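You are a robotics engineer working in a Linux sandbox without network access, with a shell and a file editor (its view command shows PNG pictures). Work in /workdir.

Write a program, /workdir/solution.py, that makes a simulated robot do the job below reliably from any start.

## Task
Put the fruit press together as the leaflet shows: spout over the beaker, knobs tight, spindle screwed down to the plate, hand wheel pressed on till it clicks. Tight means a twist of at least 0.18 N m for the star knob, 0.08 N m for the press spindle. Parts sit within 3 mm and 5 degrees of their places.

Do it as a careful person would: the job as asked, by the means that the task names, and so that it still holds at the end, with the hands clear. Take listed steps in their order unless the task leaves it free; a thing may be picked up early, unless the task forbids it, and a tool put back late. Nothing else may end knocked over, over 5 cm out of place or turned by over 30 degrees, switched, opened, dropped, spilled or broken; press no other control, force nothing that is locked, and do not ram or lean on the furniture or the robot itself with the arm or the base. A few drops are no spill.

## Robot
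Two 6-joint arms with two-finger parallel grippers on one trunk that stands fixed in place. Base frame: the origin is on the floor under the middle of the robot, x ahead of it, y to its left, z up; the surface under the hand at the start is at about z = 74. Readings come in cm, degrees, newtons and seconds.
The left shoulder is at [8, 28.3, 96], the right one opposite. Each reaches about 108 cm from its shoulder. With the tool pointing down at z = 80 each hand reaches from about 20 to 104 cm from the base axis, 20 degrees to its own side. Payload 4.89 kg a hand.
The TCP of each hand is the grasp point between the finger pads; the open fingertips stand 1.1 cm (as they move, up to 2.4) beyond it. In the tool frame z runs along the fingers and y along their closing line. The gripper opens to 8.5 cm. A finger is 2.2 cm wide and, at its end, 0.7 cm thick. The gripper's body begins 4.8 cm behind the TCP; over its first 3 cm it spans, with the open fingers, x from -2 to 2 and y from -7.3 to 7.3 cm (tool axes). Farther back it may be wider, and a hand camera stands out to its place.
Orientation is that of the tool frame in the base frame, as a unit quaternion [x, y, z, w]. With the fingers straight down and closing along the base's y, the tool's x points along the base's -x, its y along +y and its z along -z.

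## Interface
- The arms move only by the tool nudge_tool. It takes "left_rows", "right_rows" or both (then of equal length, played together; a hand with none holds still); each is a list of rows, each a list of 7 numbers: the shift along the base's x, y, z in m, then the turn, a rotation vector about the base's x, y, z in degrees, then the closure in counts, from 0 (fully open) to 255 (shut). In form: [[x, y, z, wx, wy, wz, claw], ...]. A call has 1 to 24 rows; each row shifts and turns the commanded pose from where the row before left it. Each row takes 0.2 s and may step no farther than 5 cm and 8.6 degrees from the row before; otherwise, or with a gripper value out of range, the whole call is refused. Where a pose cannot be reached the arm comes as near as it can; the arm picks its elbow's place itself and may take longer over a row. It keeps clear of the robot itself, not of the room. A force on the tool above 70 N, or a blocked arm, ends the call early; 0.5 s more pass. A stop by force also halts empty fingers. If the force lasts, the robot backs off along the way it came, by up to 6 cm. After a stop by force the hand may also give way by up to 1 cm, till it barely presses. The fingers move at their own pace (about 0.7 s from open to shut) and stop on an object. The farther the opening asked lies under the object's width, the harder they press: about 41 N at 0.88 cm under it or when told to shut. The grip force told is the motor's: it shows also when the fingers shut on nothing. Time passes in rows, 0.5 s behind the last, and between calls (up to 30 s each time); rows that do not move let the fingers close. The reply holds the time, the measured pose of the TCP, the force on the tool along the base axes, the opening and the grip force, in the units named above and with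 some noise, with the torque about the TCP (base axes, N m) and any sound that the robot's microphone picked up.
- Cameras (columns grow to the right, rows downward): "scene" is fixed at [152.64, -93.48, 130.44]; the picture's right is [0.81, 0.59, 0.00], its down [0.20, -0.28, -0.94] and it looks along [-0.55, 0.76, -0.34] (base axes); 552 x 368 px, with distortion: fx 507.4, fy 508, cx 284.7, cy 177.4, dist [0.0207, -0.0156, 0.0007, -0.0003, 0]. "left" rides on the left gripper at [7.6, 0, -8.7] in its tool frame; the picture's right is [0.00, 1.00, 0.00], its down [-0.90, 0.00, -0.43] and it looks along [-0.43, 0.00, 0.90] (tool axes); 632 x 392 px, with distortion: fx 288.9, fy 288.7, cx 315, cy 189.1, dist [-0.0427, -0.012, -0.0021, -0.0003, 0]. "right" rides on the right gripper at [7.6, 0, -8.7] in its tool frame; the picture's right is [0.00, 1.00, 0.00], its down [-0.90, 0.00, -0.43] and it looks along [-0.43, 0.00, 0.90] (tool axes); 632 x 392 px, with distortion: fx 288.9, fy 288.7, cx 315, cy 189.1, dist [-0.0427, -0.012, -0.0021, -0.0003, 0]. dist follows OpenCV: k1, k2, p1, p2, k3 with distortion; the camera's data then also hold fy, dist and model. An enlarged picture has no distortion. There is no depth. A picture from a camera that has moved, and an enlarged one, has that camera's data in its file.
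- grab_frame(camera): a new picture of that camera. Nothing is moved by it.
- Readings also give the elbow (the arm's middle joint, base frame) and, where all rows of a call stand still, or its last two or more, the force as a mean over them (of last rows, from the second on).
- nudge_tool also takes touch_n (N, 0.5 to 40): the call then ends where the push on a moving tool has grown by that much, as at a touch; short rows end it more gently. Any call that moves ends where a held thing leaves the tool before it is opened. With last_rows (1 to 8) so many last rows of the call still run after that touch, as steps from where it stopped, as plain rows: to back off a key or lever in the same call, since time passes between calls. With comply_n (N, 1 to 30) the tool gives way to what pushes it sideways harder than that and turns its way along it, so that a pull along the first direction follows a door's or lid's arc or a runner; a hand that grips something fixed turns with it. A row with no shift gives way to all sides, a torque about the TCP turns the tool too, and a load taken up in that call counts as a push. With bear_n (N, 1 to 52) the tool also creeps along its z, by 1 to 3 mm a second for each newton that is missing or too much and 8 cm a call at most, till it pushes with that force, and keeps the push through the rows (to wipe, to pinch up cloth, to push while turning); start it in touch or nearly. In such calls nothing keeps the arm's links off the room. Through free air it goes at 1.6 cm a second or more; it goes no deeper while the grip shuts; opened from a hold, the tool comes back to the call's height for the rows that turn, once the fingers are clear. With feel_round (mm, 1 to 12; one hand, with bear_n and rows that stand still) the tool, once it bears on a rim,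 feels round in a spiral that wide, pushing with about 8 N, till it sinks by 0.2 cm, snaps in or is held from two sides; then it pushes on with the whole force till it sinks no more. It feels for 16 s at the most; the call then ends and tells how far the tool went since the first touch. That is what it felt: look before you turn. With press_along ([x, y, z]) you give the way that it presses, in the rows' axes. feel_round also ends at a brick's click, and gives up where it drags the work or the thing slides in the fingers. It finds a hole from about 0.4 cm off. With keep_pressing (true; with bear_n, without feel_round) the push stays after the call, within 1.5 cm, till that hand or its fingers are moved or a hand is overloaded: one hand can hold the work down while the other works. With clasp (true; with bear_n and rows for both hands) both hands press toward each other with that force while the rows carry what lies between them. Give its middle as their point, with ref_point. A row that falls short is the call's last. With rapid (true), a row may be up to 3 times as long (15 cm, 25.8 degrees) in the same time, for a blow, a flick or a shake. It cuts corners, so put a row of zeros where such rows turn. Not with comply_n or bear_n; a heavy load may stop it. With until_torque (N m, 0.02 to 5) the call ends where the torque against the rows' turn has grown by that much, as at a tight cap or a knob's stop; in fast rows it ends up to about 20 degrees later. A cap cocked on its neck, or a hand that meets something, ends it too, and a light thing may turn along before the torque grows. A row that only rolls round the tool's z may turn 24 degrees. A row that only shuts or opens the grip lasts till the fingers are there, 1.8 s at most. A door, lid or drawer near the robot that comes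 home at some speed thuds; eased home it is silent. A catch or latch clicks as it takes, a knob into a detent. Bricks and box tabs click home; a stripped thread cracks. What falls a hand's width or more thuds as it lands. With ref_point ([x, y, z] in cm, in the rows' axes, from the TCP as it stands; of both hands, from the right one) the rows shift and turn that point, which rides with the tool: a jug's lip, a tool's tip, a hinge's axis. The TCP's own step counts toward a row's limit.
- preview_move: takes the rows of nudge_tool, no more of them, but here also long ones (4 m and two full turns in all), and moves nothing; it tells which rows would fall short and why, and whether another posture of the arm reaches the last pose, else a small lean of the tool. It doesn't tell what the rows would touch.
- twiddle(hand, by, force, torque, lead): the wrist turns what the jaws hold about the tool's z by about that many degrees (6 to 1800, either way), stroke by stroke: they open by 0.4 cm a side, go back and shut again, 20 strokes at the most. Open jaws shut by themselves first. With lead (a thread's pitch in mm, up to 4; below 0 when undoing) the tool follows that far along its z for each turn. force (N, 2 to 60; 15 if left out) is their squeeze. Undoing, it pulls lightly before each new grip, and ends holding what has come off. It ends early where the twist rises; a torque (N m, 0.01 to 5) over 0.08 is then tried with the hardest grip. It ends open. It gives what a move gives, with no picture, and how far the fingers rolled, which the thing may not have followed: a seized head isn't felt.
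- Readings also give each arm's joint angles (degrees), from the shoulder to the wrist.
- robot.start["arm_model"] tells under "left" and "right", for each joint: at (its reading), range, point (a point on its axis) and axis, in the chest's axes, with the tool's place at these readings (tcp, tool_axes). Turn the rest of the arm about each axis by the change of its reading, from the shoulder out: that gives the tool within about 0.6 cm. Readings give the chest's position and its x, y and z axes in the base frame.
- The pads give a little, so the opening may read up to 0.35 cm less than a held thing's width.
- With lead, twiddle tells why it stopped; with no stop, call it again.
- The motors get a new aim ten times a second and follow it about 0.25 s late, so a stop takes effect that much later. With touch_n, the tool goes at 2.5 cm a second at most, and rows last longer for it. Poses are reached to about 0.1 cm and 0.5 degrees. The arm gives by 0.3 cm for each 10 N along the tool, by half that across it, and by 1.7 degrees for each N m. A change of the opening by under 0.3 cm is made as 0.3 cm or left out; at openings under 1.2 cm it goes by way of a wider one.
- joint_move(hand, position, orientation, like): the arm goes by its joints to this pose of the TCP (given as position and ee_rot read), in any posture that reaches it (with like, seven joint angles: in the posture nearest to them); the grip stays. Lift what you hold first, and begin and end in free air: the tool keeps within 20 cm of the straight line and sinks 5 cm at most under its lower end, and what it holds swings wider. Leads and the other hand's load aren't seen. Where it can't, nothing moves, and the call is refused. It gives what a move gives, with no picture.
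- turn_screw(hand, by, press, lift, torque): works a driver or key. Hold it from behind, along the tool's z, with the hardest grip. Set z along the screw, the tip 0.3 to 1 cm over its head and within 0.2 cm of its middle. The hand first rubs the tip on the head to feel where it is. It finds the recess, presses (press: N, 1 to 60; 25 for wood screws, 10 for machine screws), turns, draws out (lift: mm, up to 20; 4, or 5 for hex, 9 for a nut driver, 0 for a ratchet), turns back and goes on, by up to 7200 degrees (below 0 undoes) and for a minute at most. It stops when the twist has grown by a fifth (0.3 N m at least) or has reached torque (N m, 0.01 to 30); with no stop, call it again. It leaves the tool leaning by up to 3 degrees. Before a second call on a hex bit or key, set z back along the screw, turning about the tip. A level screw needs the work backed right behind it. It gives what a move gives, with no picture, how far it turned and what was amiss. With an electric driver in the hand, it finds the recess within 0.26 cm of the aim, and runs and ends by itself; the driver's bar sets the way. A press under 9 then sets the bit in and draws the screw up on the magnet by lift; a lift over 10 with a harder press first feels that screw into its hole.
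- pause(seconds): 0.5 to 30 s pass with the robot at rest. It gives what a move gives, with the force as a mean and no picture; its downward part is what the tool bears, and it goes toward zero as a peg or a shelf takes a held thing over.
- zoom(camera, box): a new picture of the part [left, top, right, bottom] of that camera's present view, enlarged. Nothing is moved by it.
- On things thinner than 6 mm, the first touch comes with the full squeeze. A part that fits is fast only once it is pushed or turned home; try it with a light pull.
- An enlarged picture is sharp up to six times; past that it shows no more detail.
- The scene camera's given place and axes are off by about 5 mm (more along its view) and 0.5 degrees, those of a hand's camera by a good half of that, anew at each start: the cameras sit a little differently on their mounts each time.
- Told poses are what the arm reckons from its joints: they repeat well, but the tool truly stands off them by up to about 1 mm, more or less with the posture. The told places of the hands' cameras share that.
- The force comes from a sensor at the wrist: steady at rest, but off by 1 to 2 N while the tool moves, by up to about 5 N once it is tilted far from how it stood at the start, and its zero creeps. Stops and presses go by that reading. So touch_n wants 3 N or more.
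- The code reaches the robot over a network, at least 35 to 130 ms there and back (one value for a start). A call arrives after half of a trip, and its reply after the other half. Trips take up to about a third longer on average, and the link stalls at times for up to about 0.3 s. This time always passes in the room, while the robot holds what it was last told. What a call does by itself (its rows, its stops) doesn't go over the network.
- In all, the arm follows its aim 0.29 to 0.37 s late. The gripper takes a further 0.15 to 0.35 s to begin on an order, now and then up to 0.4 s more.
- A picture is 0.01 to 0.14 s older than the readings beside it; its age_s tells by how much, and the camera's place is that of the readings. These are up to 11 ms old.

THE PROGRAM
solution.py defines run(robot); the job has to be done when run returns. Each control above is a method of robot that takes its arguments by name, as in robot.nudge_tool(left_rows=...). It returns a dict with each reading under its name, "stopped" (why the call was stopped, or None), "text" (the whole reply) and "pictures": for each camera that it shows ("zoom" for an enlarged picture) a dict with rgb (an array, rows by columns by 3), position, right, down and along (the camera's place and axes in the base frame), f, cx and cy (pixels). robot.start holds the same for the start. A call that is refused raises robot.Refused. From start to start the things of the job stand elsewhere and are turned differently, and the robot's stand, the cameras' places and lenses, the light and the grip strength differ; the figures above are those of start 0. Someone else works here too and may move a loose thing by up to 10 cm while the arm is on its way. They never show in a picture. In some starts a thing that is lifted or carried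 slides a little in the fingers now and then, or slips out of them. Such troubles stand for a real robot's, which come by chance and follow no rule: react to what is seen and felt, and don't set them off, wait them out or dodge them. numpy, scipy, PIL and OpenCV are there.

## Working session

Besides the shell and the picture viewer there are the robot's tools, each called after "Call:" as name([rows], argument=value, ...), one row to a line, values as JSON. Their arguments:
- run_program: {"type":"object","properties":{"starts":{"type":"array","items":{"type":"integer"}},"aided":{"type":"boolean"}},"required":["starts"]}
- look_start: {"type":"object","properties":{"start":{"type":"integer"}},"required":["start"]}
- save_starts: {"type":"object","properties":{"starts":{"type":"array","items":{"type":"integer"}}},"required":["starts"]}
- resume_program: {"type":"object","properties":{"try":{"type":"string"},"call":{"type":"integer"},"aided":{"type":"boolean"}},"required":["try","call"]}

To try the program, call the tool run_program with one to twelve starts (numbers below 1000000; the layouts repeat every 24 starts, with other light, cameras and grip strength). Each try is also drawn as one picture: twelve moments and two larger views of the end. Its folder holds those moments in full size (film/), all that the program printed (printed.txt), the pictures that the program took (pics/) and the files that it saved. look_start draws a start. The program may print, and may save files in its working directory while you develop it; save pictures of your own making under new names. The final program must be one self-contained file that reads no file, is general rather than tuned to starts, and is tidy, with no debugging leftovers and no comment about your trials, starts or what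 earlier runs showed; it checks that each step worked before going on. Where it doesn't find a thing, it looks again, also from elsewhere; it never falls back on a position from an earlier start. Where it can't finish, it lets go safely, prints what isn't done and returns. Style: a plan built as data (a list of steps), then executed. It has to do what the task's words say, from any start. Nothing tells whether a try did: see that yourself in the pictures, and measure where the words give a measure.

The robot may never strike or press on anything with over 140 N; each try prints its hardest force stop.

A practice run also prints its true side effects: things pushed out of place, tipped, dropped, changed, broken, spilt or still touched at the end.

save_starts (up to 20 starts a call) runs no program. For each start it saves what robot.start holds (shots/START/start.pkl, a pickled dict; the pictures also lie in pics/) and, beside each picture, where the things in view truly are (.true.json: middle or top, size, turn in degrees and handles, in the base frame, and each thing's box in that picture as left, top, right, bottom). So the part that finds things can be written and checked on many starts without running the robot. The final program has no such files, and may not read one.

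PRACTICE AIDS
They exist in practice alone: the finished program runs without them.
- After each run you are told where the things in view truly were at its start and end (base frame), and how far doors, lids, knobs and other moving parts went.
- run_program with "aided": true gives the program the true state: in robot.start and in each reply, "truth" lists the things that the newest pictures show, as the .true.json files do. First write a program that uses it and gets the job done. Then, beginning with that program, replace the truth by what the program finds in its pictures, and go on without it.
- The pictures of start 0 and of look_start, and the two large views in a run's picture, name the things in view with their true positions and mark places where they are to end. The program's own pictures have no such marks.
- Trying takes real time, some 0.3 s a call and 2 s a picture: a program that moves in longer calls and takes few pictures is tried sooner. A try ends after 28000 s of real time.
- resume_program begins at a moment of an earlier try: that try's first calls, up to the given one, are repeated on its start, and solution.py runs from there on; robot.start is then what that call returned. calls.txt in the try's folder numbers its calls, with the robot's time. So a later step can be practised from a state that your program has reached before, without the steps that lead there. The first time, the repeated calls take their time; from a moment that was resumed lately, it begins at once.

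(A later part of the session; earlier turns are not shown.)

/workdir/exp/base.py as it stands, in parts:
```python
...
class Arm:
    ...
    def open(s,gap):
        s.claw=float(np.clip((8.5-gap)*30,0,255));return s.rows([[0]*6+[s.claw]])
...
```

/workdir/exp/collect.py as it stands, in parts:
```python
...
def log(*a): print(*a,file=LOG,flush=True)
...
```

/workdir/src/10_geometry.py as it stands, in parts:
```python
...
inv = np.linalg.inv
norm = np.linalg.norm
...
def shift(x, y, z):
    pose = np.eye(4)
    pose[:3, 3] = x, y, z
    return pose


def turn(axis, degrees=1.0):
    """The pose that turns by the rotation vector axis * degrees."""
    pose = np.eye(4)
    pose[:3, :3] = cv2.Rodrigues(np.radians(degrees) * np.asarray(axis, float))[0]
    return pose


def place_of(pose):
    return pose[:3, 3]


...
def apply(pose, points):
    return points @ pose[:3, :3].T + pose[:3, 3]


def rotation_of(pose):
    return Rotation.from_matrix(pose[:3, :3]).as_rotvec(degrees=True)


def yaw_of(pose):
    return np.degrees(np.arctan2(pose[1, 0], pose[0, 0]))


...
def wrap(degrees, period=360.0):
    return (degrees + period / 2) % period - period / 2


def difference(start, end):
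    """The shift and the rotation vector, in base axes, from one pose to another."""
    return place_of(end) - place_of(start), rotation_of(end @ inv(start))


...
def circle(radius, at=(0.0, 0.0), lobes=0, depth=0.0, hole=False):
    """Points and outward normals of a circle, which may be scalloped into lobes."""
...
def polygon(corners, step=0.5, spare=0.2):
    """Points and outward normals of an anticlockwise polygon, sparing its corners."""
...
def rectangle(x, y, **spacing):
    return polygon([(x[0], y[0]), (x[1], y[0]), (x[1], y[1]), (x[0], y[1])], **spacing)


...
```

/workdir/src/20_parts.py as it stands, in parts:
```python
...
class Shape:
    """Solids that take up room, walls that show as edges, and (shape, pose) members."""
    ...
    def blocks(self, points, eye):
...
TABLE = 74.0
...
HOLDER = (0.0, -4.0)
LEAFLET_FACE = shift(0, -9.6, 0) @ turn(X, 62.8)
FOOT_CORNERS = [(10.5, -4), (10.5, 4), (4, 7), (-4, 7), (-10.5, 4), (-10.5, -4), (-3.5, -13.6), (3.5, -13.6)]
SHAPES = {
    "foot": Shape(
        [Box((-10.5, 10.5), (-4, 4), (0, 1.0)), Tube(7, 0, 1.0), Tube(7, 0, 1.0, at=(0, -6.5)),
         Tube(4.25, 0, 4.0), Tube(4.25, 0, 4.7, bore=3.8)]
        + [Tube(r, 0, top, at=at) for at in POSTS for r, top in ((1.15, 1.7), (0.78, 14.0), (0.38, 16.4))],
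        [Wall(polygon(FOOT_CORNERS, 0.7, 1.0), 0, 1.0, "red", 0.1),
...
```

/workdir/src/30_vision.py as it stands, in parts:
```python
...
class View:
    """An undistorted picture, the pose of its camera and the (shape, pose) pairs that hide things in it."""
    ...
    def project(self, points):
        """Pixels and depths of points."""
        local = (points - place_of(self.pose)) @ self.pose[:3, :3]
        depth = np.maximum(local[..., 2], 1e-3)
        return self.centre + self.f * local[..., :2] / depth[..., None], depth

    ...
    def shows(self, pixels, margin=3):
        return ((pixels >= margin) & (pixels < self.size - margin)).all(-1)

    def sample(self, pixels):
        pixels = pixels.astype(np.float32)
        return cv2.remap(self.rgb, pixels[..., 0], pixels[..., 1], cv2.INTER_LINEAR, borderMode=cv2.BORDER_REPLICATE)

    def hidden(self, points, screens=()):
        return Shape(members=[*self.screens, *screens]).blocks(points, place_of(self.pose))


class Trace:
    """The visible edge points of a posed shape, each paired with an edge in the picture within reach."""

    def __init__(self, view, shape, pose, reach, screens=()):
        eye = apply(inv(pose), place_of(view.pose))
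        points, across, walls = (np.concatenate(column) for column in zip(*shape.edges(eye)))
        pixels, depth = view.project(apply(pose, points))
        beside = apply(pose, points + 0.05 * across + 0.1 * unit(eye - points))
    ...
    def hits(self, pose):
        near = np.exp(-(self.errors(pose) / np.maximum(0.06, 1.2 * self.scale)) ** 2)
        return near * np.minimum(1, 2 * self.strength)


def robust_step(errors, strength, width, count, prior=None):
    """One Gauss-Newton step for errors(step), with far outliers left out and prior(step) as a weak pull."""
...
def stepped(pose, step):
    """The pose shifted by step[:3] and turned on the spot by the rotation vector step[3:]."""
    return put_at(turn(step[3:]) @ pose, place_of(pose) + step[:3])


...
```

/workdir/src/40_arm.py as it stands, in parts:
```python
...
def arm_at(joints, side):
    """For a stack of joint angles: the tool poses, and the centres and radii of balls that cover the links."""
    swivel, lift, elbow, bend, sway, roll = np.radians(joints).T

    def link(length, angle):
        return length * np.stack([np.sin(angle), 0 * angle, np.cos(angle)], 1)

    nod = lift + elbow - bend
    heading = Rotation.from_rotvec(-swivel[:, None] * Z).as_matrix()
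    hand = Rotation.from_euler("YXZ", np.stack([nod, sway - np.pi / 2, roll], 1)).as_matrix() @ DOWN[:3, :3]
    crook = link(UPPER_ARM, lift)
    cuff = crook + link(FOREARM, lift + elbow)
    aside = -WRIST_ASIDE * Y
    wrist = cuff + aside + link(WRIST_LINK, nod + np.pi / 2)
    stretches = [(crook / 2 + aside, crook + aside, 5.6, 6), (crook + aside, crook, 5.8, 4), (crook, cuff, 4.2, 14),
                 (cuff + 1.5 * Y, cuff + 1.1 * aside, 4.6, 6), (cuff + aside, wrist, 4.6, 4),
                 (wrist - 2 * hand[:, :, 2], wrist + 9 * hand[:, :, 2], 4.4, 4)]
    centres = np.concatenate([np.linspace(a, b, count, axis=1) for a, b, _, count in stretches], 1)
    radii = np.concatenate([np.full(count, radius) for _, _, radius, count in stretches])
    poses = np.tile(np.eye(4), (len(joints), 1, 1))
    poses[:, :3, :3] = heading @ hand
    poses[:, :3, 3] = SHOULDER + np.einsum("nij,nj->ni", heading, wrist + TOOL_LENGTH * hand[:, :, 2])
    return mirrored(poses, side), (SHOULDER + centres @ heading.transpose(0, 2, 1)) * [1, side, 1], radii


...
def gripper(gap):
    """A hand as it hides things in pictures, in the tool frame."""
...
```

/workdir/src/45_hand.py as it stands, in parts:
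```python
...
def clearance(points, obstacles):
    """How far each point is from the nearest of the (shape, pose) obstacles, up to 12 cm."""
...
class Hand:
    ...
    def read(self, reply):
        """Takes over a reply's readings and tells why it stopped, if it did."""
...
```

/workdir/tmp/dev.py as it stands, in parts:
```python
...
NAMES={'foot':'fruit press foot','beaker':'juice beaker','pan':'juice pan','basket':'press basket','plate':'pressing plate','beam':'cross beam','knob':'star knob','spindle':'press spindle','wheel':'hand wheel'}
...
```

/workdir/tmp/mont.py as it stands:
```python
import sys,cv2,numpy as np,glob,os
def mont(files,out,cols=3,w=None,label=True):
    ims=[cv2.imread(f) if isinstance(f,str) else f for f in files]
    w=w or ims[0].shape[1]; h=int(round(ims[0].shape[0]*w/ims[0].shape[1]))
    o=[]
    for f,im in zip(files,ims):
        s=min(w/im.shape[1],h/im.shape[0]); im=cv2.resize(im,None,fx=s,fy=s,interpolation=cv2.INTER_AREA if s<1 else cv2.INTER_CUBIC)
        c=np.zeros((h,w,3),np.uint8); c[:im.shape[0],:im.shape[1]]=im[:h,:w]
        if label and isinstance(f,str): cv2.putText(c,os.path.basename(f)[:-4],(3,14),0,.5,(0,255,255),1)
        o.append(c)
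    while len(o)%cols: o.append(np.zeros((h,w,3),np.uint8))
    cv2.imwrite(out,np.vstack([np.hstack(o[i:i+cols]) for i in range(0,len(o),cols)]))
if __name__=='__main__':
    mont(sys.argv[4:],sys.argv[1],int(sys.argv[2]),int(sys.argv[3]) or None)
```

```bash
cd /workdir; grep -E "PREVIEW|leant|TROUBLE|reach" runs/014_*/log.txt | cut -c1-330; python3 - <<'E'
import sys; sys.path.insert(0,'/workdir/tmp')
from dev import *
for q in ([-9.6, 57.6, 70.9, 174.4, 59.1, 153.3],[-8.6, 61.9, 45.2, 132.7, 62.2, 165.2],[-6.5, 57.4, 58.3, 149.4, 67.7, 150.5],[-13.71,64.25,27.97,96.87,61.25,-143.96]):
    P,L,r=arm_at(np.array([q]),1)
    d=clearance(L[0],[(SHAPES['leaflet'],shift(58.4,1.4,74)@turn(Z,85))])-r
    print(d.min().round(1),d.argmin(),L[0][d.argmin()],'elbow',L[0][9],'cuff',L[0][23],'tcp',place_of(P[0]))
E
python3 tmp/mont.py tmp/m.png 2 800 $(ls runs/013_start10/film/*.png | tail -4)
```

```text
runs/014_start10/log.txt:NUDGE ['the left forearm leant on something, up to 19 N', 'stops so far: 1', 'stopped in row 16 (left hand): the arm was blocked; the commanded pose is now the measured one'] [-9.6, 57.6, 0.0, 70.9, 174.4, 59.1, 153.3] [-21.5, -16.9, 0.0, 109.2, 103.8, 50.4, -72.2]
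runs/014_start10/log.txt:TROUBLE the left hand did not arrive (stopped in row 16 (left hand): the arm was blocked; the commanded pose is now the measured one) [ -9.56  58.58  71.02 175.25  59.43 153.57] [ -9.6  57.6  70.9 174.4  59.1 153.3]
runs/014_start10/log.txt:NUDGE ['the left forearm leant on something, up to 8 N', 'stops so far: 1'] [-8.6, 61.9, 0.0, 45.2, 132.7, 62.2, 165.2] [-21.5, -16.9, 0.0, 109.2, 103.8, 50.4, -72.2]
6.2 6 [ 43.616  34.772 118.773] elbow [ 41.381  47.984 118.773] cuff [71.63 53.1  94.37] tcp [97.502 31.282 87.101]
6.2 6 [ 45.073  34.357 116.018] elbow [ 43.069  47.606 116.018] cuff [ 80.115  53.209 104.492] tcp [101.869  31.532  89.507]
6.2 6 [ 43.091  32.739 118.898] elbow [ 41.574  46.053 118.898] cuff [ 76.669  50.052 101.898] tcp [99.835 29.962 88.819]
6.2 6 [ 46.365  38.054 114.464] elbow [ 43.189  51.073 114.464] cuff [ 81.244  60.356 112.945] tcp [98.532 38.8   92.609]
```

View /workdir/runs/013_start10/film.png

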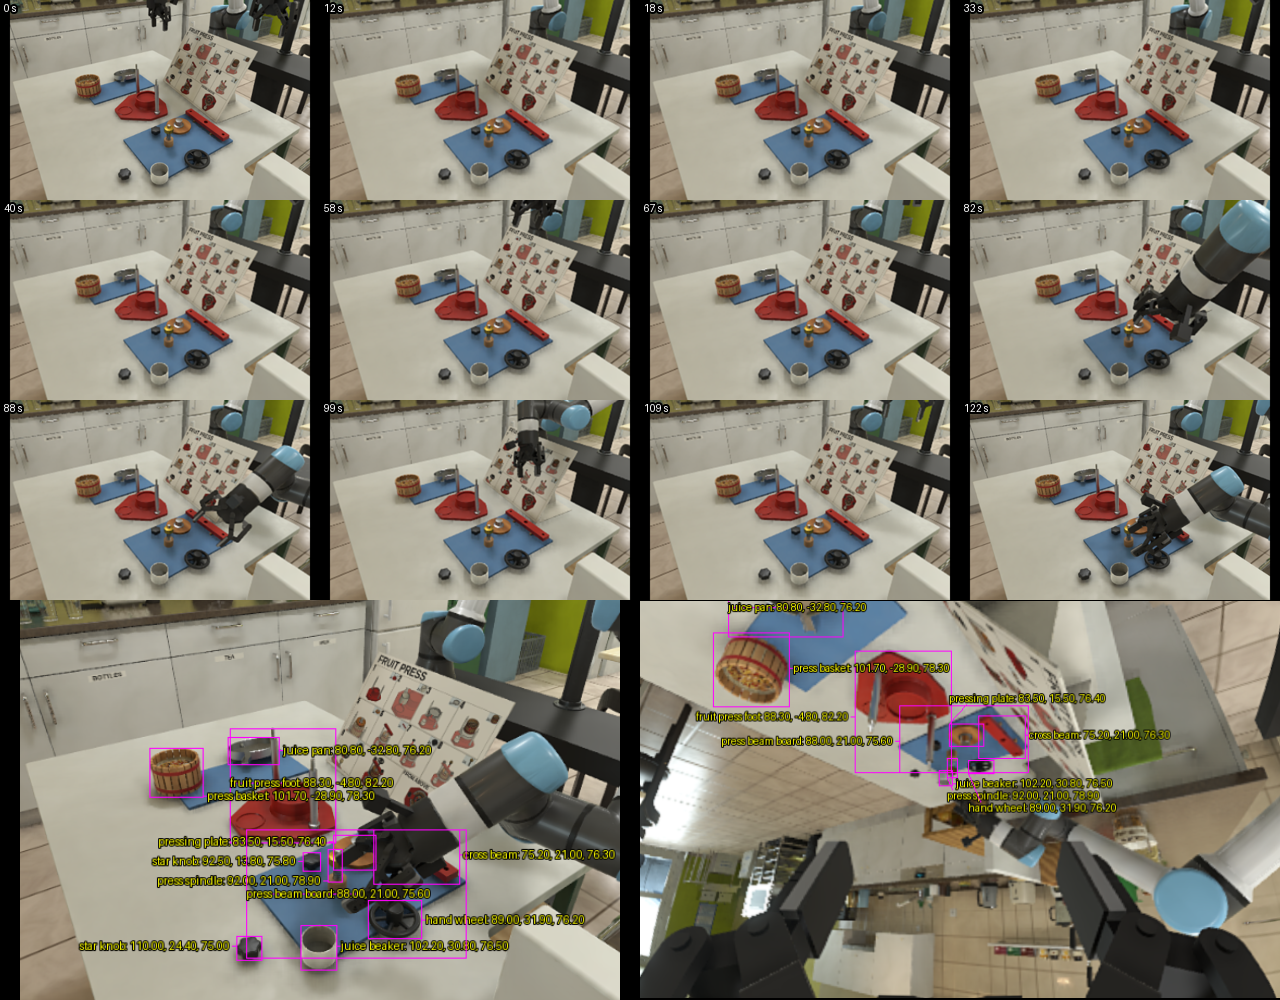

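```bash
cd /workdir; cat >> tmp/dev.py <<'E'
def load(s):
    d=pickle.load(open(f'/workdir/data/{s}.pkl','rb'))
    for x in d['shots']:
        x['pic']['rgb']=cv2.imdecode(x['pic']['rgb'],1)
        x['view']=View(x['pic'],np.eye(4),[(gripper(x['gap']),x['T'])] if 'T' in x else [])
    return d
def rect(v,pose,xs,ys,sc,g=5):
    gx,gy=np.meshgrid(np.arange(xs[0],xs[1],1/sc),np.arange(ys[1],ys[0],-1/sc))
    P=apply(pose,np.stack([gx,gy,0*gx],-1));px=v.project(P)[0];im=(np.clip(v.sample(px),0,255)*v.shows(px,0)[...,None]).astype(np.uint8)[...,::-1].copy()
    for x in range(int(np.ceil(xs[0]/g))*g,int(xs[1]),g):
        for y in range(int(np.ceil(ys[0]/g))*g,int(ys[1]),g):
            c=(int((x-xs[0])*sc),int((ys[1]-y)*sc));cv2.drawMarker(im,c,(0,255,0),0,7)
            if g>=10: cv2.putText(im,f'{x},{y}',c,0,.3,(0,255,255),1)
    return im
def grid(ims,cols,w=None,out='/workdir/tmp/m.png'):
    if w: ims=[cv2.resize(i,(w,int(w*ims[0].shape[0]/ims[0].shape[1])),interpolation=cv2.INTER_AREA) for i in ims]
    ims=ims+[0*ims[0]]*(-len(ims)%cols);cv2.imwrite(out,np.vstack([np.hstack(ims[i:i+cols]) for i in range(0,len(ims),cols)]))
STARTS=sorted(int(os.path.basename(f)[:-4]) for f in glob.glob('/workdir/data/[0-9]*.pkl'))
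E
python3 - <<'E'
import sys; sys.path.insert(0,'/workdir/tmp')
from dev import *
d=load(0);v=[x['view'] for x in d['shots'] if x['tag']=='survey1'][0];sc=[x['view'] for x in d['shots'] if x['tag']=='scene'][0];v2=[x['view'] for x in d['shots'] if x['tag']=='survey0'][1]
grid([rect(w,shift(0,0,z),(20,130),(40,100),5.5,10) for z in (90,100) for w in (v,v2,sc)],3)
E
```

```text
(no output)
```

View /workdir/tmp/m.png

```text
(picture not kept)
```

```bash
cd /workdir; python3 - <<'E'
p='/workdir/src/40_arm.py'; s=open(p).read()
a=s.index('    stretches = ['); b=s.index('    centres = np.conc')
s=s[:a]+'''    stretches = [(crook / 2 + aside, crook + aside, 5.6, 6), (crook + 1.25 * aside, crook, 6.2, 4), (crook, cuff, 4.4, 14),
                 (cuff + 3 * Y, cuff + 1.1 * aside, 4.8, 6), (1.3 * (cuff + aside) - 0.3 * wrist, wrist, 4.8, 5),
                 (wrist - 2.5 * hand[:, :, 2], wrist + 9 * hand[:, :, 2], 4.6, 4)]
'''+s[b:]
open(p,'w').write(s)
p='/workdir/src/30_vision.py'; s=open(p).read()
s+='''

def calibrate(views, shape, pose):
    """How the camera truly sits on its mount, and the pose of a shape on the table, from several views of it."""
    mount = np.eye(4)
    for reach in 1.6, 1.2, 0.9, 0.7, 0.5, 0.35, 0.25, 0.18, 0.12, 0.12:
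        traces = [Trace(view, shape, pose, reach) for view in views]

        def errors(step):
            for view in views:
                view.pose = view.told @ stepped(mount, step[:6])
            return np.concatenate([trace.errors(stepped(pose, step[6:])) for trace in traces])

        def prior(step):
            moved = stepped(pose, step[6:])
            return np.r_[np.concatenate(difference(np.eye(4), stepped(mount, step[:6]))) / 0.4,
                         (moved[2, 3] - TABLE) / 0.03, moved[2, :2] / 0.001]

        for _ in range(2):
            step = robust_step(errors, np.concatenate([trace.strength for trace in traces]), reach / 2, 12, prior)
            errors(step)
            mount, pose = stepped(mount, step[:6]), stepped(pose, step[6:])
    return mount, pose, float(np.concatenate([trace.hits(pose) for trace in traces]).mean())
'''
open(p,'w').write(s)
E
cat >> tmp/dev.py <<'E'
KIND={v:k for k,v in NAMES.items()};KIND.update({'fruit press leaflet':'leaflet','press beam board':'wide board','press basket board':'narrow board'})
def true_things(d):
    out=[]
    for t in d['truth']:
        n=KIND[t['name']];out.append((n,shift(*t['centre'][:2],t['foot_top_z'][0])@turn(Z,t['yaw'])@shift(0,{'foot':3.3,'pan':1.6}.get(n,0),0),t))
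    return out
E
cat > tmp/cal.py <<'E'
from dev import *
out={}
for s in STARTS:
    d=load(s);T=[p for n,p,_ in true_things(d) if n=='foot'][0]
    for cam in ('left','right'):
        views=[x['view'] for x in d['shots'] if x['tag']=='foot' and x['cam']==cam]
        t0=time.time();m,p,sc=calibrate(views,SHAPES['foot'],stepped(T,np.array([.6,-.6,0,0,0,4])))
        out[s,cam]=(m,p)
        print(s,cam[0],np.round(np.r_[place_of(m),rotation_of(m)],2),np.round(np.concatenate(difference(T,p))[[0,1,2,5]],2),round(sc,2),round(time.time()-t0,1))
pickle.dump(out,open('/workdir/data/mounts.pkl','wb'))
E
cd tmp; python3 cal.py
```

```text
0 l [-0.42 -0.05 -0.65 -0.11 -0.01 -0.09] [-0.05  0.16 -0.01  0.01] 0.62 0.3
0 r [-0.04  0.26  0.03 -0.02  0.13  0.13] [ 0.12  0.11  0.   -0.23] 0.58 0.4
2 l [ 0.37  0.17 -0.38  0.07  0.37 -0.01] [ 0.07 -0.18  0.    0.59] 0.46 0.3
2 r [ 0.04  0.23  0.13  0.04 -0.14  0.13] [-0.16 -0.04  0.01 -0.02] 0.63 0.4
4 l [ 0.18  0.13  0.59 -0.14  0.33 -0.14] [-0.03  0.02 -0.01  0.23] 0.61 0.4
4 r [-0.14  0.38 -0.28 -0.18 -0.21  0.06] [ 0.16  0.12  0.   -0.17] 0.6 0.3
9 l [ 0.2   0.06  0.57 -0.21  0.32  0.06] [-0.08 -0.07 -0.01  0.29] 0.58 0.4
9 r [ 0.06  0.29 -0.09 -0.09  0.12 -0.21] [-0.16 -0.05  0.02  0.11] 0.63 0.3
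10 l [ 0.14  0.05 -0.   -0.04 -0.14 -0.25] [ 0.19  0.01  0.   -0.06] 0.68 0.3
10 r [ 0.17 -0.06  0.16 -0.14 -0.17  0.14] [ 0.05 -0.05  0.   -0.16] 0.63 0.3
11 l [ 0.02 -0.25 -0.55  0.01  0.22  0.22] [ 0.04  0.01 -0.    0.12] 0.61 0.3
11 r [-0.07  0.08 -0.01 -0.16  0.16 -0.11] [ 0.18 -0.03  0.02  0.15] 0.65 0.3
13 l [ 0.21 -0.14 -0.53  0.08  0.02 -0.15] [-0.01 -0.09 -0.01  0.5 ] 0.64 0.3
13 r [ 0.75  0.3   0.12 -0.01  0.05 -0.11] [0.07 0.18 0.01 0.42] 0.63 0.3
14 l [ 0.08 -0.   -0.03 -0.09 -0.3  -0.16] [ 0.02  0.1  -0.01  0.04] 0.64 0.3
14 r [-0.19 -0.12 -0.   -0.1   0.17  0.  ] [ 0.11 -0.15  0.01  0.03] 0.59 0.3
17 l [-0.01  0.09  0.15 -0.15  0.09 -0.28] [0.22 0.04 0.   0.51] 0.6 0.3
17 r [ 0.09 -0.32 -0.44 -0.07  0.22 -0.44] [-0.17  0.13  0.01  0.65] 0.67 0.3
19 l [-0.31  0.22 -0.28 -0.04 -0.16 -0.06] [ 0.    0.13 -0.    0.06] 0.61 0.4
19 r [ 0.14  0.16 -0.45  0.39 -0.   -0.05] [ 0.06  0.03 -0.    0.13] 0.59 0.3
20 l [ 0.13  0.29 -0.24  0.05  0.18 -0.03] [ 0.01  0.02 -0.    0.01] 0.66 0.3
20 r [-0.08  0.06  0.09 -0.07 -0.04 -0.04] [ 0.18 -0.13  0.01 -0.2 ] 0.63 0.4
21 l [ 0.06  0.02  0.29  0.21  0.18 -0.17] [-0.03 -0.06 -0.   -0.35] 0.63 0.4
21 r [-0.08 -0.05  0.35 -0.16  0.13 -0.03] [-0.18  0.05  0.   -0.3 ] 0.6 0.4
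22 l [-0.16 -0.02  0.11  0.42 -0.02 -0.19] [-0.03  0.08  0.01  0.38] 0.65 0.4
22 r [ 0.18 -0.05 -0.23  0.09 -0.13 -0.09] [0.   0.05 0.01 0.01] 0.64 0.3
23 l [-0.12 -0.18 -0.31  0.04  0.2   0.02] [-0.   -0.11 -0.01  0.07] 0.64 0.4
23 r [ 0.16 -0.08 -0.56  0.25  0.02  0.28] [-0.03  0.12  0.01  0.09] 0.62 0.4
```

```bash
cd /workdir/tmp; cat > col.py <<'E'
from dev import *
import collections
M=pickle.load(open('/workdir/data/mounts.pkl','rb'))
def ring(r,z,n=12,at=(0,0)):
    a=np.arange(n)*2*np.pi/n;return np.c_[at[0]+r*np.cos(a),at[1]+r*np.sin(a),np.full(n,z)]
P={'foot':ring(5.8,1.1),'beam':np.array([[x,0,1.4] for x in(-6,-4,-2,2,4,6)]),'plate':ring(3.6,1),'basket':ring(5,7,24),'knob':ring(.7,1.7),'wheel':ring(3.5,.9),'pan':ring(3,.9),'beaker':ring(1,2),'narrow board':np.array([[x,y,.8] for x in(-6.5,6.5) for y in(-14,0,14)]),'spindle':ring(1,6.9)}
st=collections.defaultdict(list);wh=[]
for s in STARTS:
    d=load(s)
    for x in d['shots']:
        if not x['tag'].startswith('tile'): continue
        v=x['view'];v.pose=v.told@M[s,x['cam']][0]
        g=np.stack(np.meshgrid(np.arange(40,110,2.),np.arange(-45,45,2.),[74.]),-1).reshape(-1,3);px=v.project(g)[0];c=v.sample(px[v.shows(px)][None])[0]
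        c=c[c.sum(1)>=np.median(c.sum(1))];w=np.median(c,0);wh.append(np.r_[w,np.log(w[0]/w[1]),np.log(w[1]/w[2])])
        for n,p,t in true_things(d):
            if n not in P or t['tilt']>5: continue
            px=v.project(apply(p,P[n]))[0]
            if not v.shows(px).all(): continue
            c=(np.median(v.sample(px[None])[0],0)+4)/(w+4);st[n].append([np.log(c[0]/c[1]),np.log(c[1]/c[2]),c.max()])
print(np.percentile(wh,[0,10,50,90,100],axis=0))
for n,a in st.items(): print(n,len(a),*[np.percentile(np.array(a)[:,i],[0,5,50,95,100]).round(2) for i in range(3)])
E
python3 col.py
```

```text
[[144.461 136.869 118.25    0.005   0.076]
 [167.651 158.317 136.409   0.022   0.1  ]
 [197.152 183.998 161.47    0.057   0.132]
 [220.435 210.347 184.372   0.102   0.17 ]
 [254.691 249.558 222.609   0.183   0.193]]
foot 47 [0.61 0.76 0.98 1.15 1.18] [0.   0.02 0.08 0.17 0.21] [0.58 0.59 0.67 0.75 0.77]
plate 54 [0.35 0.35 0.37 0.4  0.4 ] [0.37 0.42 0.46 0.5  0.51] [0.82 0.84 0.87 0.92 0.92]
beam 40 [0.57 0.6  0.74 1.   1.07] [-0.02 -0.01  0.01  0.06  0.09] [0.88 0.89 0.95 0.98 1.02]
spindle 14 [0.15 0.16 0.23 0.26 0.27] [0.94 0.95 0.99 1.2  1.27] [0.59 0.59 0.65 0.69 0.7 ]
wheel 38 [-0.06 -0.04 -0.01  0.02  0.03] [-0.1  -0.09 -0.05 -0.01 -0.  ] [0.27 0.29 0.31 0.36 0.39]
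knob 74 [-0.03 -0.01  0.01  0.03  0.04] [-0.02 -0.02  0.01  0.05  0.05] [0.23 0.24 0.27 0.32 0.37]
pan 52 [-0.07 -0.07 -0.    0.01  0.02] [-0.17 -0.15  0.01  0.1   0.12] [0.61 0.64 0.82 1.52 1.72]
basket 22 [0.19 0.19 0.23 0.26 0.28] [0.25 0.27 0.32 0.35 0.36] [0.75 0.76 0.86 0.94 0.98]
narrow board 32 [-0.31 -0.29 -0.26 -0.11 -0.03] [-0.31 -0.3  -0.27 -0.15 -0.09] [0.6  0.62 0.76 0.87 0.91]
beaker 19 [-0.02 -0.01  0.01  0.02  0.02] [-0.01 -0.01  0.01  0.03  0.03] [0.55 0.55 0.61 0.65 0.67]
```

```bash
cd /workdir; cat > src/35_search.py <<'E'

# ---------------------------------------------------------------- finding things

# Middle and half width of log(red / green), log(green / blue) and log(brightness), against the table's white.
COLOURS = {
    "red": ((0.95, 0.05, -0.4), (0.5, 0.22, 1.0)),
    "wood": ((0.32, 0.42, -0.2), (0.17, 0.22, 0.6)),
    "brass": ((0.24, 1.2, -0.5), (0.22, 0.55, 1.0)),
    "blue": ((-0.32, -0.32, -0.4), (0.2, 0.22, 0.8)),
    "dark": ((0.0, 0.0, -1.7), (0.2, 0.22, 0.85)),
    "pale": ((0.0, 0.0, 0.0), (0.14, 0.22, 0.85)),
}


def ring(radius, height, count=12, at=(0.0, 0.0)):
    angle = np.arange(count) * 2 * np.pi / count
    return np.c_[at[0] + radius * np.cos(angle), at[1] + radius * np.sin(angle), np.full(count, height)]


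def beside(outline, distance, height):
    points, normals = outline
    return np.c_[points + distance * normals, np.full(len(points), height)]


def patch(colour, outline, height, margin):
    return [(colour, beside(outline, -margin, height)), ("not " + colour, beside(outline, margin, height))]


def printed(*places):
    return apply(LEAFLET_FACE, np.c_[np.array(places), np.zeros(len(places))])


# By what a thing is picked out: the turns to try, and groups of points with the colour that each has.
MARKS = {
    "leaflet": (range(0, 360, 4), [
        ("red", printed((-16, 21.2), (-3, 21.2), (-3, 24.5), (-3, 3.3), (9.7, 5), (14.2, 5), (12, 8.4))),
        ("pale", printed((-11, 21.2), (-11, 24.5), (9, 24.5), (-9, 3.3), (2, 3.3), (6.5, 5), (17.5, 5))),
        ("not pale", printed((-16, 14), (13.8, 24), (-5.5, 11.6), (4.5, 11.6), (14.5, 11.6), (-3, 6.5)))]),
    "foot": (range(0, 360, 4), patch("red", polygon(FOOT_CORNERS, 3, 1), 1.0, 1.1) + [("red", ring(2.5, 4))]),
    "wide board": (range(0, 360, 3), patch("blue", rectangle((-11, 11), (-15.5, 15.5), step=3, spare=1), 0.5, 0.8)
                   + [("wood", ring(1.2, 3, 8, HOLDER))]),
    "narrow board": (range(0, 180, 3), patch("blue", rectangle((-7.5, 7.5), (-15.5, 15.5), step=3, spare=1), 0.5, 0.8)),
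    "beam": (range(0, 180, 3), patch("red", rectangle((-10, 10), (-1.5, 1.5), step=2, spare=0.9), 2.6, 0.9)),
    "beaker": ([0], [("edge", ring(2.45, 3.8, 24)), ("pale", ring(1.2, 3.8)), ("not edge", ring(3.6, 3.8))]),
    "pan": ([0], [("edge", ring(6.45, 3.4, 36)), ("pale", ring(4, 2)), ("not edge", ring(3, 2))]),
    "basket": ([0], [("wood", ring(5, 7.7, 24)), ("edge", ring(2.2, 5.5)), ("not wood", ring(7.5, 4))]),
    "plate": ([0], [("wood", ring(3.7, 1.6, 16)), ("not wood", ring(5.4, 1.6, 16)), ("not wood", ring(0.7, 3.8))]),
    "wheel": ([0], [("dark", ring(3.5, 1.4, 24)), ("dark", ring(0.7, 2.6)), ("not dark", ring(4.9, 1.4))]),
    "knob": ([0], [("dark", ring(0.8, 2)), ("not dark", ring(2.7, 2)), ("not dark", ring(3.6, 1.4))]),
    "spindle": ([0], [("brass", ring(0.5, 2.3))]),
    "standing spindle": ([0], [("brass", ring(1.0, 7.4))]),
}


def colours_in(view):
    """How well each pixel matches each of COLOURS, and last whether it lies on an edge."""
    light = np.log(view.rgb + 4)
    features = np.dstack([light[..., 0] - light[..., 1], light[..., 1] - light[..., 2], light.max(2)])
    some = features[::4, ::4].reshape(-1, 3)
    white = np.array([0.07, 0.13, np.percentile(some[:, 2], 85)])
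    plain = some[(np.abs(some - white) < (0.15, 0.12, 0.4)).all(1)]
    if len(plain) > 200:
        white[:2] = np.median(plain[:, :2], axis=0)
    layers = [1 / (1 + (((features - white - middle) / width) ** 2).sum(2) ** 4) for middle, width in COLOURS.values()]
    slope = np.hypot(*np.gradient(np.log(view.rgb + 25), axis=(0, 1))).max(2)
    return np.dstack(layers + [slope ** 2 / (slope ** 2 + 0.025 ** 2)]).astype(np.float32)


class Chart:
    """The colours over a square of the table, pooled from several views."""

    CELL = 0.4

    def __init__(self, views, centre, half, screens=()):
        steps = np.arange(-half, half, self.CELL)
        self.cells = np.stack(np.meshgrid(centre[0] + steps, centre[1] + steps, TABLE, indexing="ij"), -1)[:, :, 0]
        self.views = [(view, colours_in(view), view.open_pixels(screens)) for view in views]
        self.layers = {}

    def layer(self, height):
        if height not in self.layers:
            total, count = 0.0, 0.15
            for view, colours, open_pixels in self.views:
                pixels, _ = view.project(self.cells + height * Z)
                column, row = np.clip(np.round(pixels), 0, view.size - 1).astype(int).transpose(2, 0, 1)
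                seen = (view.shows(pixels) & open_pixels[row, column])[..., None]
                total, count = total + seen * colours[row, column], count + seen
            self.layers[height] = dict(zip([*COLOURS, "edge"], np.moveaxis(total / count, 2, 0).astype(np.float32)))
        return self.layers[height]

    def match(self, colour, points):
        """For each cell, the share of points round it that have the colour."""
        size, total = len(self.cells), 0.0
        for x, y, z in points:
            move = np.float32([[1, 0, -y / self.CELL], [0, 1, -x / self.CELL]])
            total = total + cv2.warpAffine(self.layer(round(z, 1))[colour.split()[-1]], move, (size, size))
        return 1 - total / len(points) if colour.startswith("not") else total / len(points)

    def spots(self, name, count):
        """The likeliest (pose, score) pairs of a thing, the best first."""
        yaws, groups = MARKS[name]
        scores = np.array([np.prod([self.match(colour, apply(turn(Z, yaw), points)) for colour, points in groups], axis=0)
                           for yaw in yaws])
        best, found = scores.max(0), []
        for _ in range(count):
            cell = np.unravel_index(best.argmax(), best.shape)
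            found.append((shift(*self.cells[cell]) @ turn(Z, yaws[scores[:, *cell].argmax()]), float(best[cell])))
            best[norm(self.cells - self.cells[cell], axis=2) < 3] = 0
        return found
E
python3 - <<'E'
p='/workdir/src/30_vision.py'; s=open(p).read()
s=s.replace('''        return Shape(members=[*self.screens, *screens]).blocks(points, place_of(self.pose))
''','''        return Shape(members=[*self.screens, *screens]).blocks(points, place_of(self.pose))

    def open_pixels(self, screens):
        """Which pixels look down to the table past all screens."""
        pixels = np.stack(np.meshgrid(*(np.arange(2, size, 4) for size in self.size)), -1)
        rays = np.dstack([(pixels - self.centre) / self.f, np.ones(pixels.shape[:2])]) @ self.pose[:3, :3].T
        points = place_of(self.pose) + rays * (TABLE + 0.5 - self.pose[2, 3]) / np.minimum(rays[..., 2:], -0.05)
        hidden = self.hidden(points.reshape(-1, 3), screens).reshape(pixels.shape[:2])
        return cv2.resize(ndimage.binary_dilation(hidden).astype(np.uint8), self.size, interpolation=cv2.INTER_NEAREST) == 0
''')
open(p,'w').write(s)
E
cat > tmp/spot.py <<'E'
from dev import *
import collections
res=collections.defaultdict(list)
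for s in STARTS:
    d=load(s);t0=time.time();TT=true_things(d)
    views=[x['view'] for x in d['shots'] if x['tag'].startswith('tile')]
    ch=Chart(views,(70,0),52);scr=[]
    for n in MARKS:
        if n=='wide board': ch=Chart(views,(70,0),52,scr)
        f=ch.spots(n,5);tt=[(p,t) for k,p,t in TT if k==n.replace('standing ','') and (k!='spindle' or (t['tilt']<5)==('standing' in n))]
        if n in('leaflet','foot'): scr.append((SHAPES[n],f[0][0]))
        ok=[any(norm((place_of(p)-place_of(q))[:2])<(3.5 if n=='spindle' else 2) for q,_ in tt) for p,_ in f]
        good=[sc for (p,sc),o in zip(f,ok) if o][:len(tt)];bad=[sc for (p,sc),o in zip(f,ok) if not o]
        res[n].append(f"{s}:{'+'.join('%.0f'%(100*g) for g in good) or ('MISS' if tt else '-')}/{100*max(bad):.0f}"+(f"y{wrap(yaw_of(f[0][0])-yaw_of(tt[0][0]),MARKS[n][0].stop):.0f}" if len(MARKS[n][0])>1 else ''))
print(time.time()-t0)
for n,r in res.items(): print(n,' '.join(r))
E
cd tmp; python3 spot.py
```

```text
9.557331800460815
leaflet 0:35/37y-162 2:50/31y1 4:35/32y2 9:34/34y1 10:38/36y-1 11:60/37y2 13:51/33y-1 14:50/33y2 17:54/29y0 19:44/33y0 20:37/35y-1 21:62/39y0 22:53/42y1 23:48/33y2
foot 0:69/70y-110 2:66/67y-130 4:62/62y2 9:79/63y2 10:81/64y1 11:78/66y-3 13:64/64y-116 14:78/71y-7 17:81/65y2 19:64/66y122 20:68/49y2 21:66/73y-124 22:71/62y0 23:77/73y2
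wide board 0:MISS/21y0 2:32/20y0 4:28/22y0 9:25/24y-177 10:38/32y0 11:34/27y0 13:49/25y0 14:58/35y0 17:47/27y0 19:43/24y0 20:42/28y0 21:59/32y0 22:45/30y0 23:34/35y-90
narrow board 0:63/45y0 2:57/49y0 4:47/53y6 9:56/58y1 10:65/63y0 11:64/56y0 13:53/54y1 14:61/65y-2 17:67/61y0 19:63/57y0 20:67/60y0 21:68/57y-1 22:68/54y0 23:54/60y1
beam 0:MISS/31y-3 2:54/40y3 4:56/45y0 9:59/44y-3 10:94/59y0 11:64/48y0 13:65/45y0 14:68/58y1 17:91/60y0 19:79/52y-2 20:92/59y0 21:70/50y0 22:92/59y3 23:86/52y-1
beaker 0:38/34 2:MISS/34 4:36/32 9:37/34 10:45/37 11:41/41 13:45/33 14:34/34 17:35/37 19:35/38 20:37/32 21:41/32 22:36/34 23:40/35
pan 0:64/35 2:66/33 4:55/34 9:56/30 10:61/29 11:67/31 13:59/35 14:69/36 17:72/30 19:65/35 20:68/32 21:64/33 22:67/30 23:69/33
basket 0:51/24 2:51/22 4:43/24 9:42/21 10:52/25 11:52/22 13:44/20 14:56/20 17:45/23 19:41/23 20:44/27 21:51/26 22:58/24 23:46/24
plate 0:MISS/27 2:74/28 4:81/28 9:94/27 10:96/28 11:96/29 13:96/27 14:96/30 17:95/28 19:96/28 20:87/30 21:96/28 22:95/28 23:96/29
wheel 0:MISS/22 2:31/47 4:MISS/42 9:46/9 10:79/33 11:58/23 13:54/43 14:56/41 17:62/18 19:46/22 20:62/47 21:55/53 22:55/47 23:61/53
knob 0:91+86/45 2:79+75/73 4:74/86 9:95+95/56 10:93+87/47 11:96+95/47 13:93+89/62 14:96+92/70 17:93+92/47 19:90+87/52 20:88+80/51 21:96+92/51 22:88+87/43 23:96+91/60
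spindle 0:-/75 2:46/24 4:61/28 9:-/47 10:-/46 11:69/19 13:47/25 14:70/23 17:67/27 19:47/23 20:83/26 21:59/25 22:67/25 23:-/46
standing spindle 0:37/14 2:-/22 4:-/22 9:72/16 10:69/19 11:-/20 13:-/22 14:-/21 17:-/20 19:-/19 20:-/23 21:-/23 22:-/23 23:61/13
```

```bash
cd /workdir/tmp; cat > leaf.py <<'E'
from dev import *
M=pickle.load(open('/workdir/data/mounts.pkl','rb'))
acc=[];ims=[]
for s in STARTS:
    d=load(s);TT=true_things(d);L=[p for n,p,_ in TT if n=='leaflet'][0]
    for x in d['shots']:
        if x['tag']=='tile1':
            v=x['view'];v.pose=v.told@M[s,x['cam']][0]
            im=rect(v,L@LEAFLET_FACE,(-24,24),(-3,33),16,100).astype(float);im[im.sum(2)==0]=np.nan;acc.append(im)
    views=[x['view'] for x in d['shots'] if x['tag'].startswith('tile')]
    ch=Chart(views,place_of(L),30);c=len(ch.cells)//2
    print(s,[round(float(ch.match(col,apply(turn(Z,yaw_of(L)),p))[c-1:c+2,c-1:c+2].max()),2) for col,p in MARKS['leaflet'][1]],end=' ')
im=np.nan_to_num(np.nanmedian(acc,0)).astype(np.uint8)
for (col,p),c in zip(MARKS['leaflet'][1],[(0,255,0),(255,0,0),(0,255,255)]):
    for u,v,_ in apply(inv(LEAFLET_FACE),p): cv2.circle(im,(int((u+24)*16),int((33-v)*16)),3,c,-1)
for u in range(-20,21,5): cv2.putText(im,str(u),(int((u+24)*16)-5,570),0,.4,(255,0,0));cv2.line(im,((u+24)*16,545),((u+24)*16,555),(255,0,0))
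for v in range(0,31,5): cv2.putText(im,str(v)+'-',(5,int((33-v)*16)+4),0,.4,(255,0,0))
d=load(4);v=[x['view'] for x in d['shots'] if x['tag']=='tile0'][1];C=colours_in(v)
sm=lambda a:cv2.resize((255*a).astype(np.uint8),(468,288),interpolation=cv2.INTER_AREA)
cv2.imwrite('m.png',np.hstack([im,np.vstack([sm(v.rgb[...,::-1]/255),sm(C[...,[3,1,0]])]),np.vstack([sm(C[...,[4,5,2]]),sm(C[...,[6,6,6]])])]))
E
python3 leaf.py 2>/dev/null
```

```text
0 [0.42, 0.93, 0.9] 2 [0.54, 0.94, 0.85] 4 [0.38, 0.93, 0.87] 9 [0.36, 0.94, 0.76] 10 [0.47, 0.94, 0.85] 11 [0.61, 0.93, 0.97] 13 [0.64, 0.94, 0.93] 14 [0.59, 0.93, 0.81] 17 [0.53, 0.94, 0.86] 19 [0.6, 0.93, 0.94] 20 [0.44, 0.94, 0.81] 21 [0.64, 0.93, 0.9] 22 [0.61, 0.95, 0.93] 23 [0.7, 0.93, 0.95] 
```

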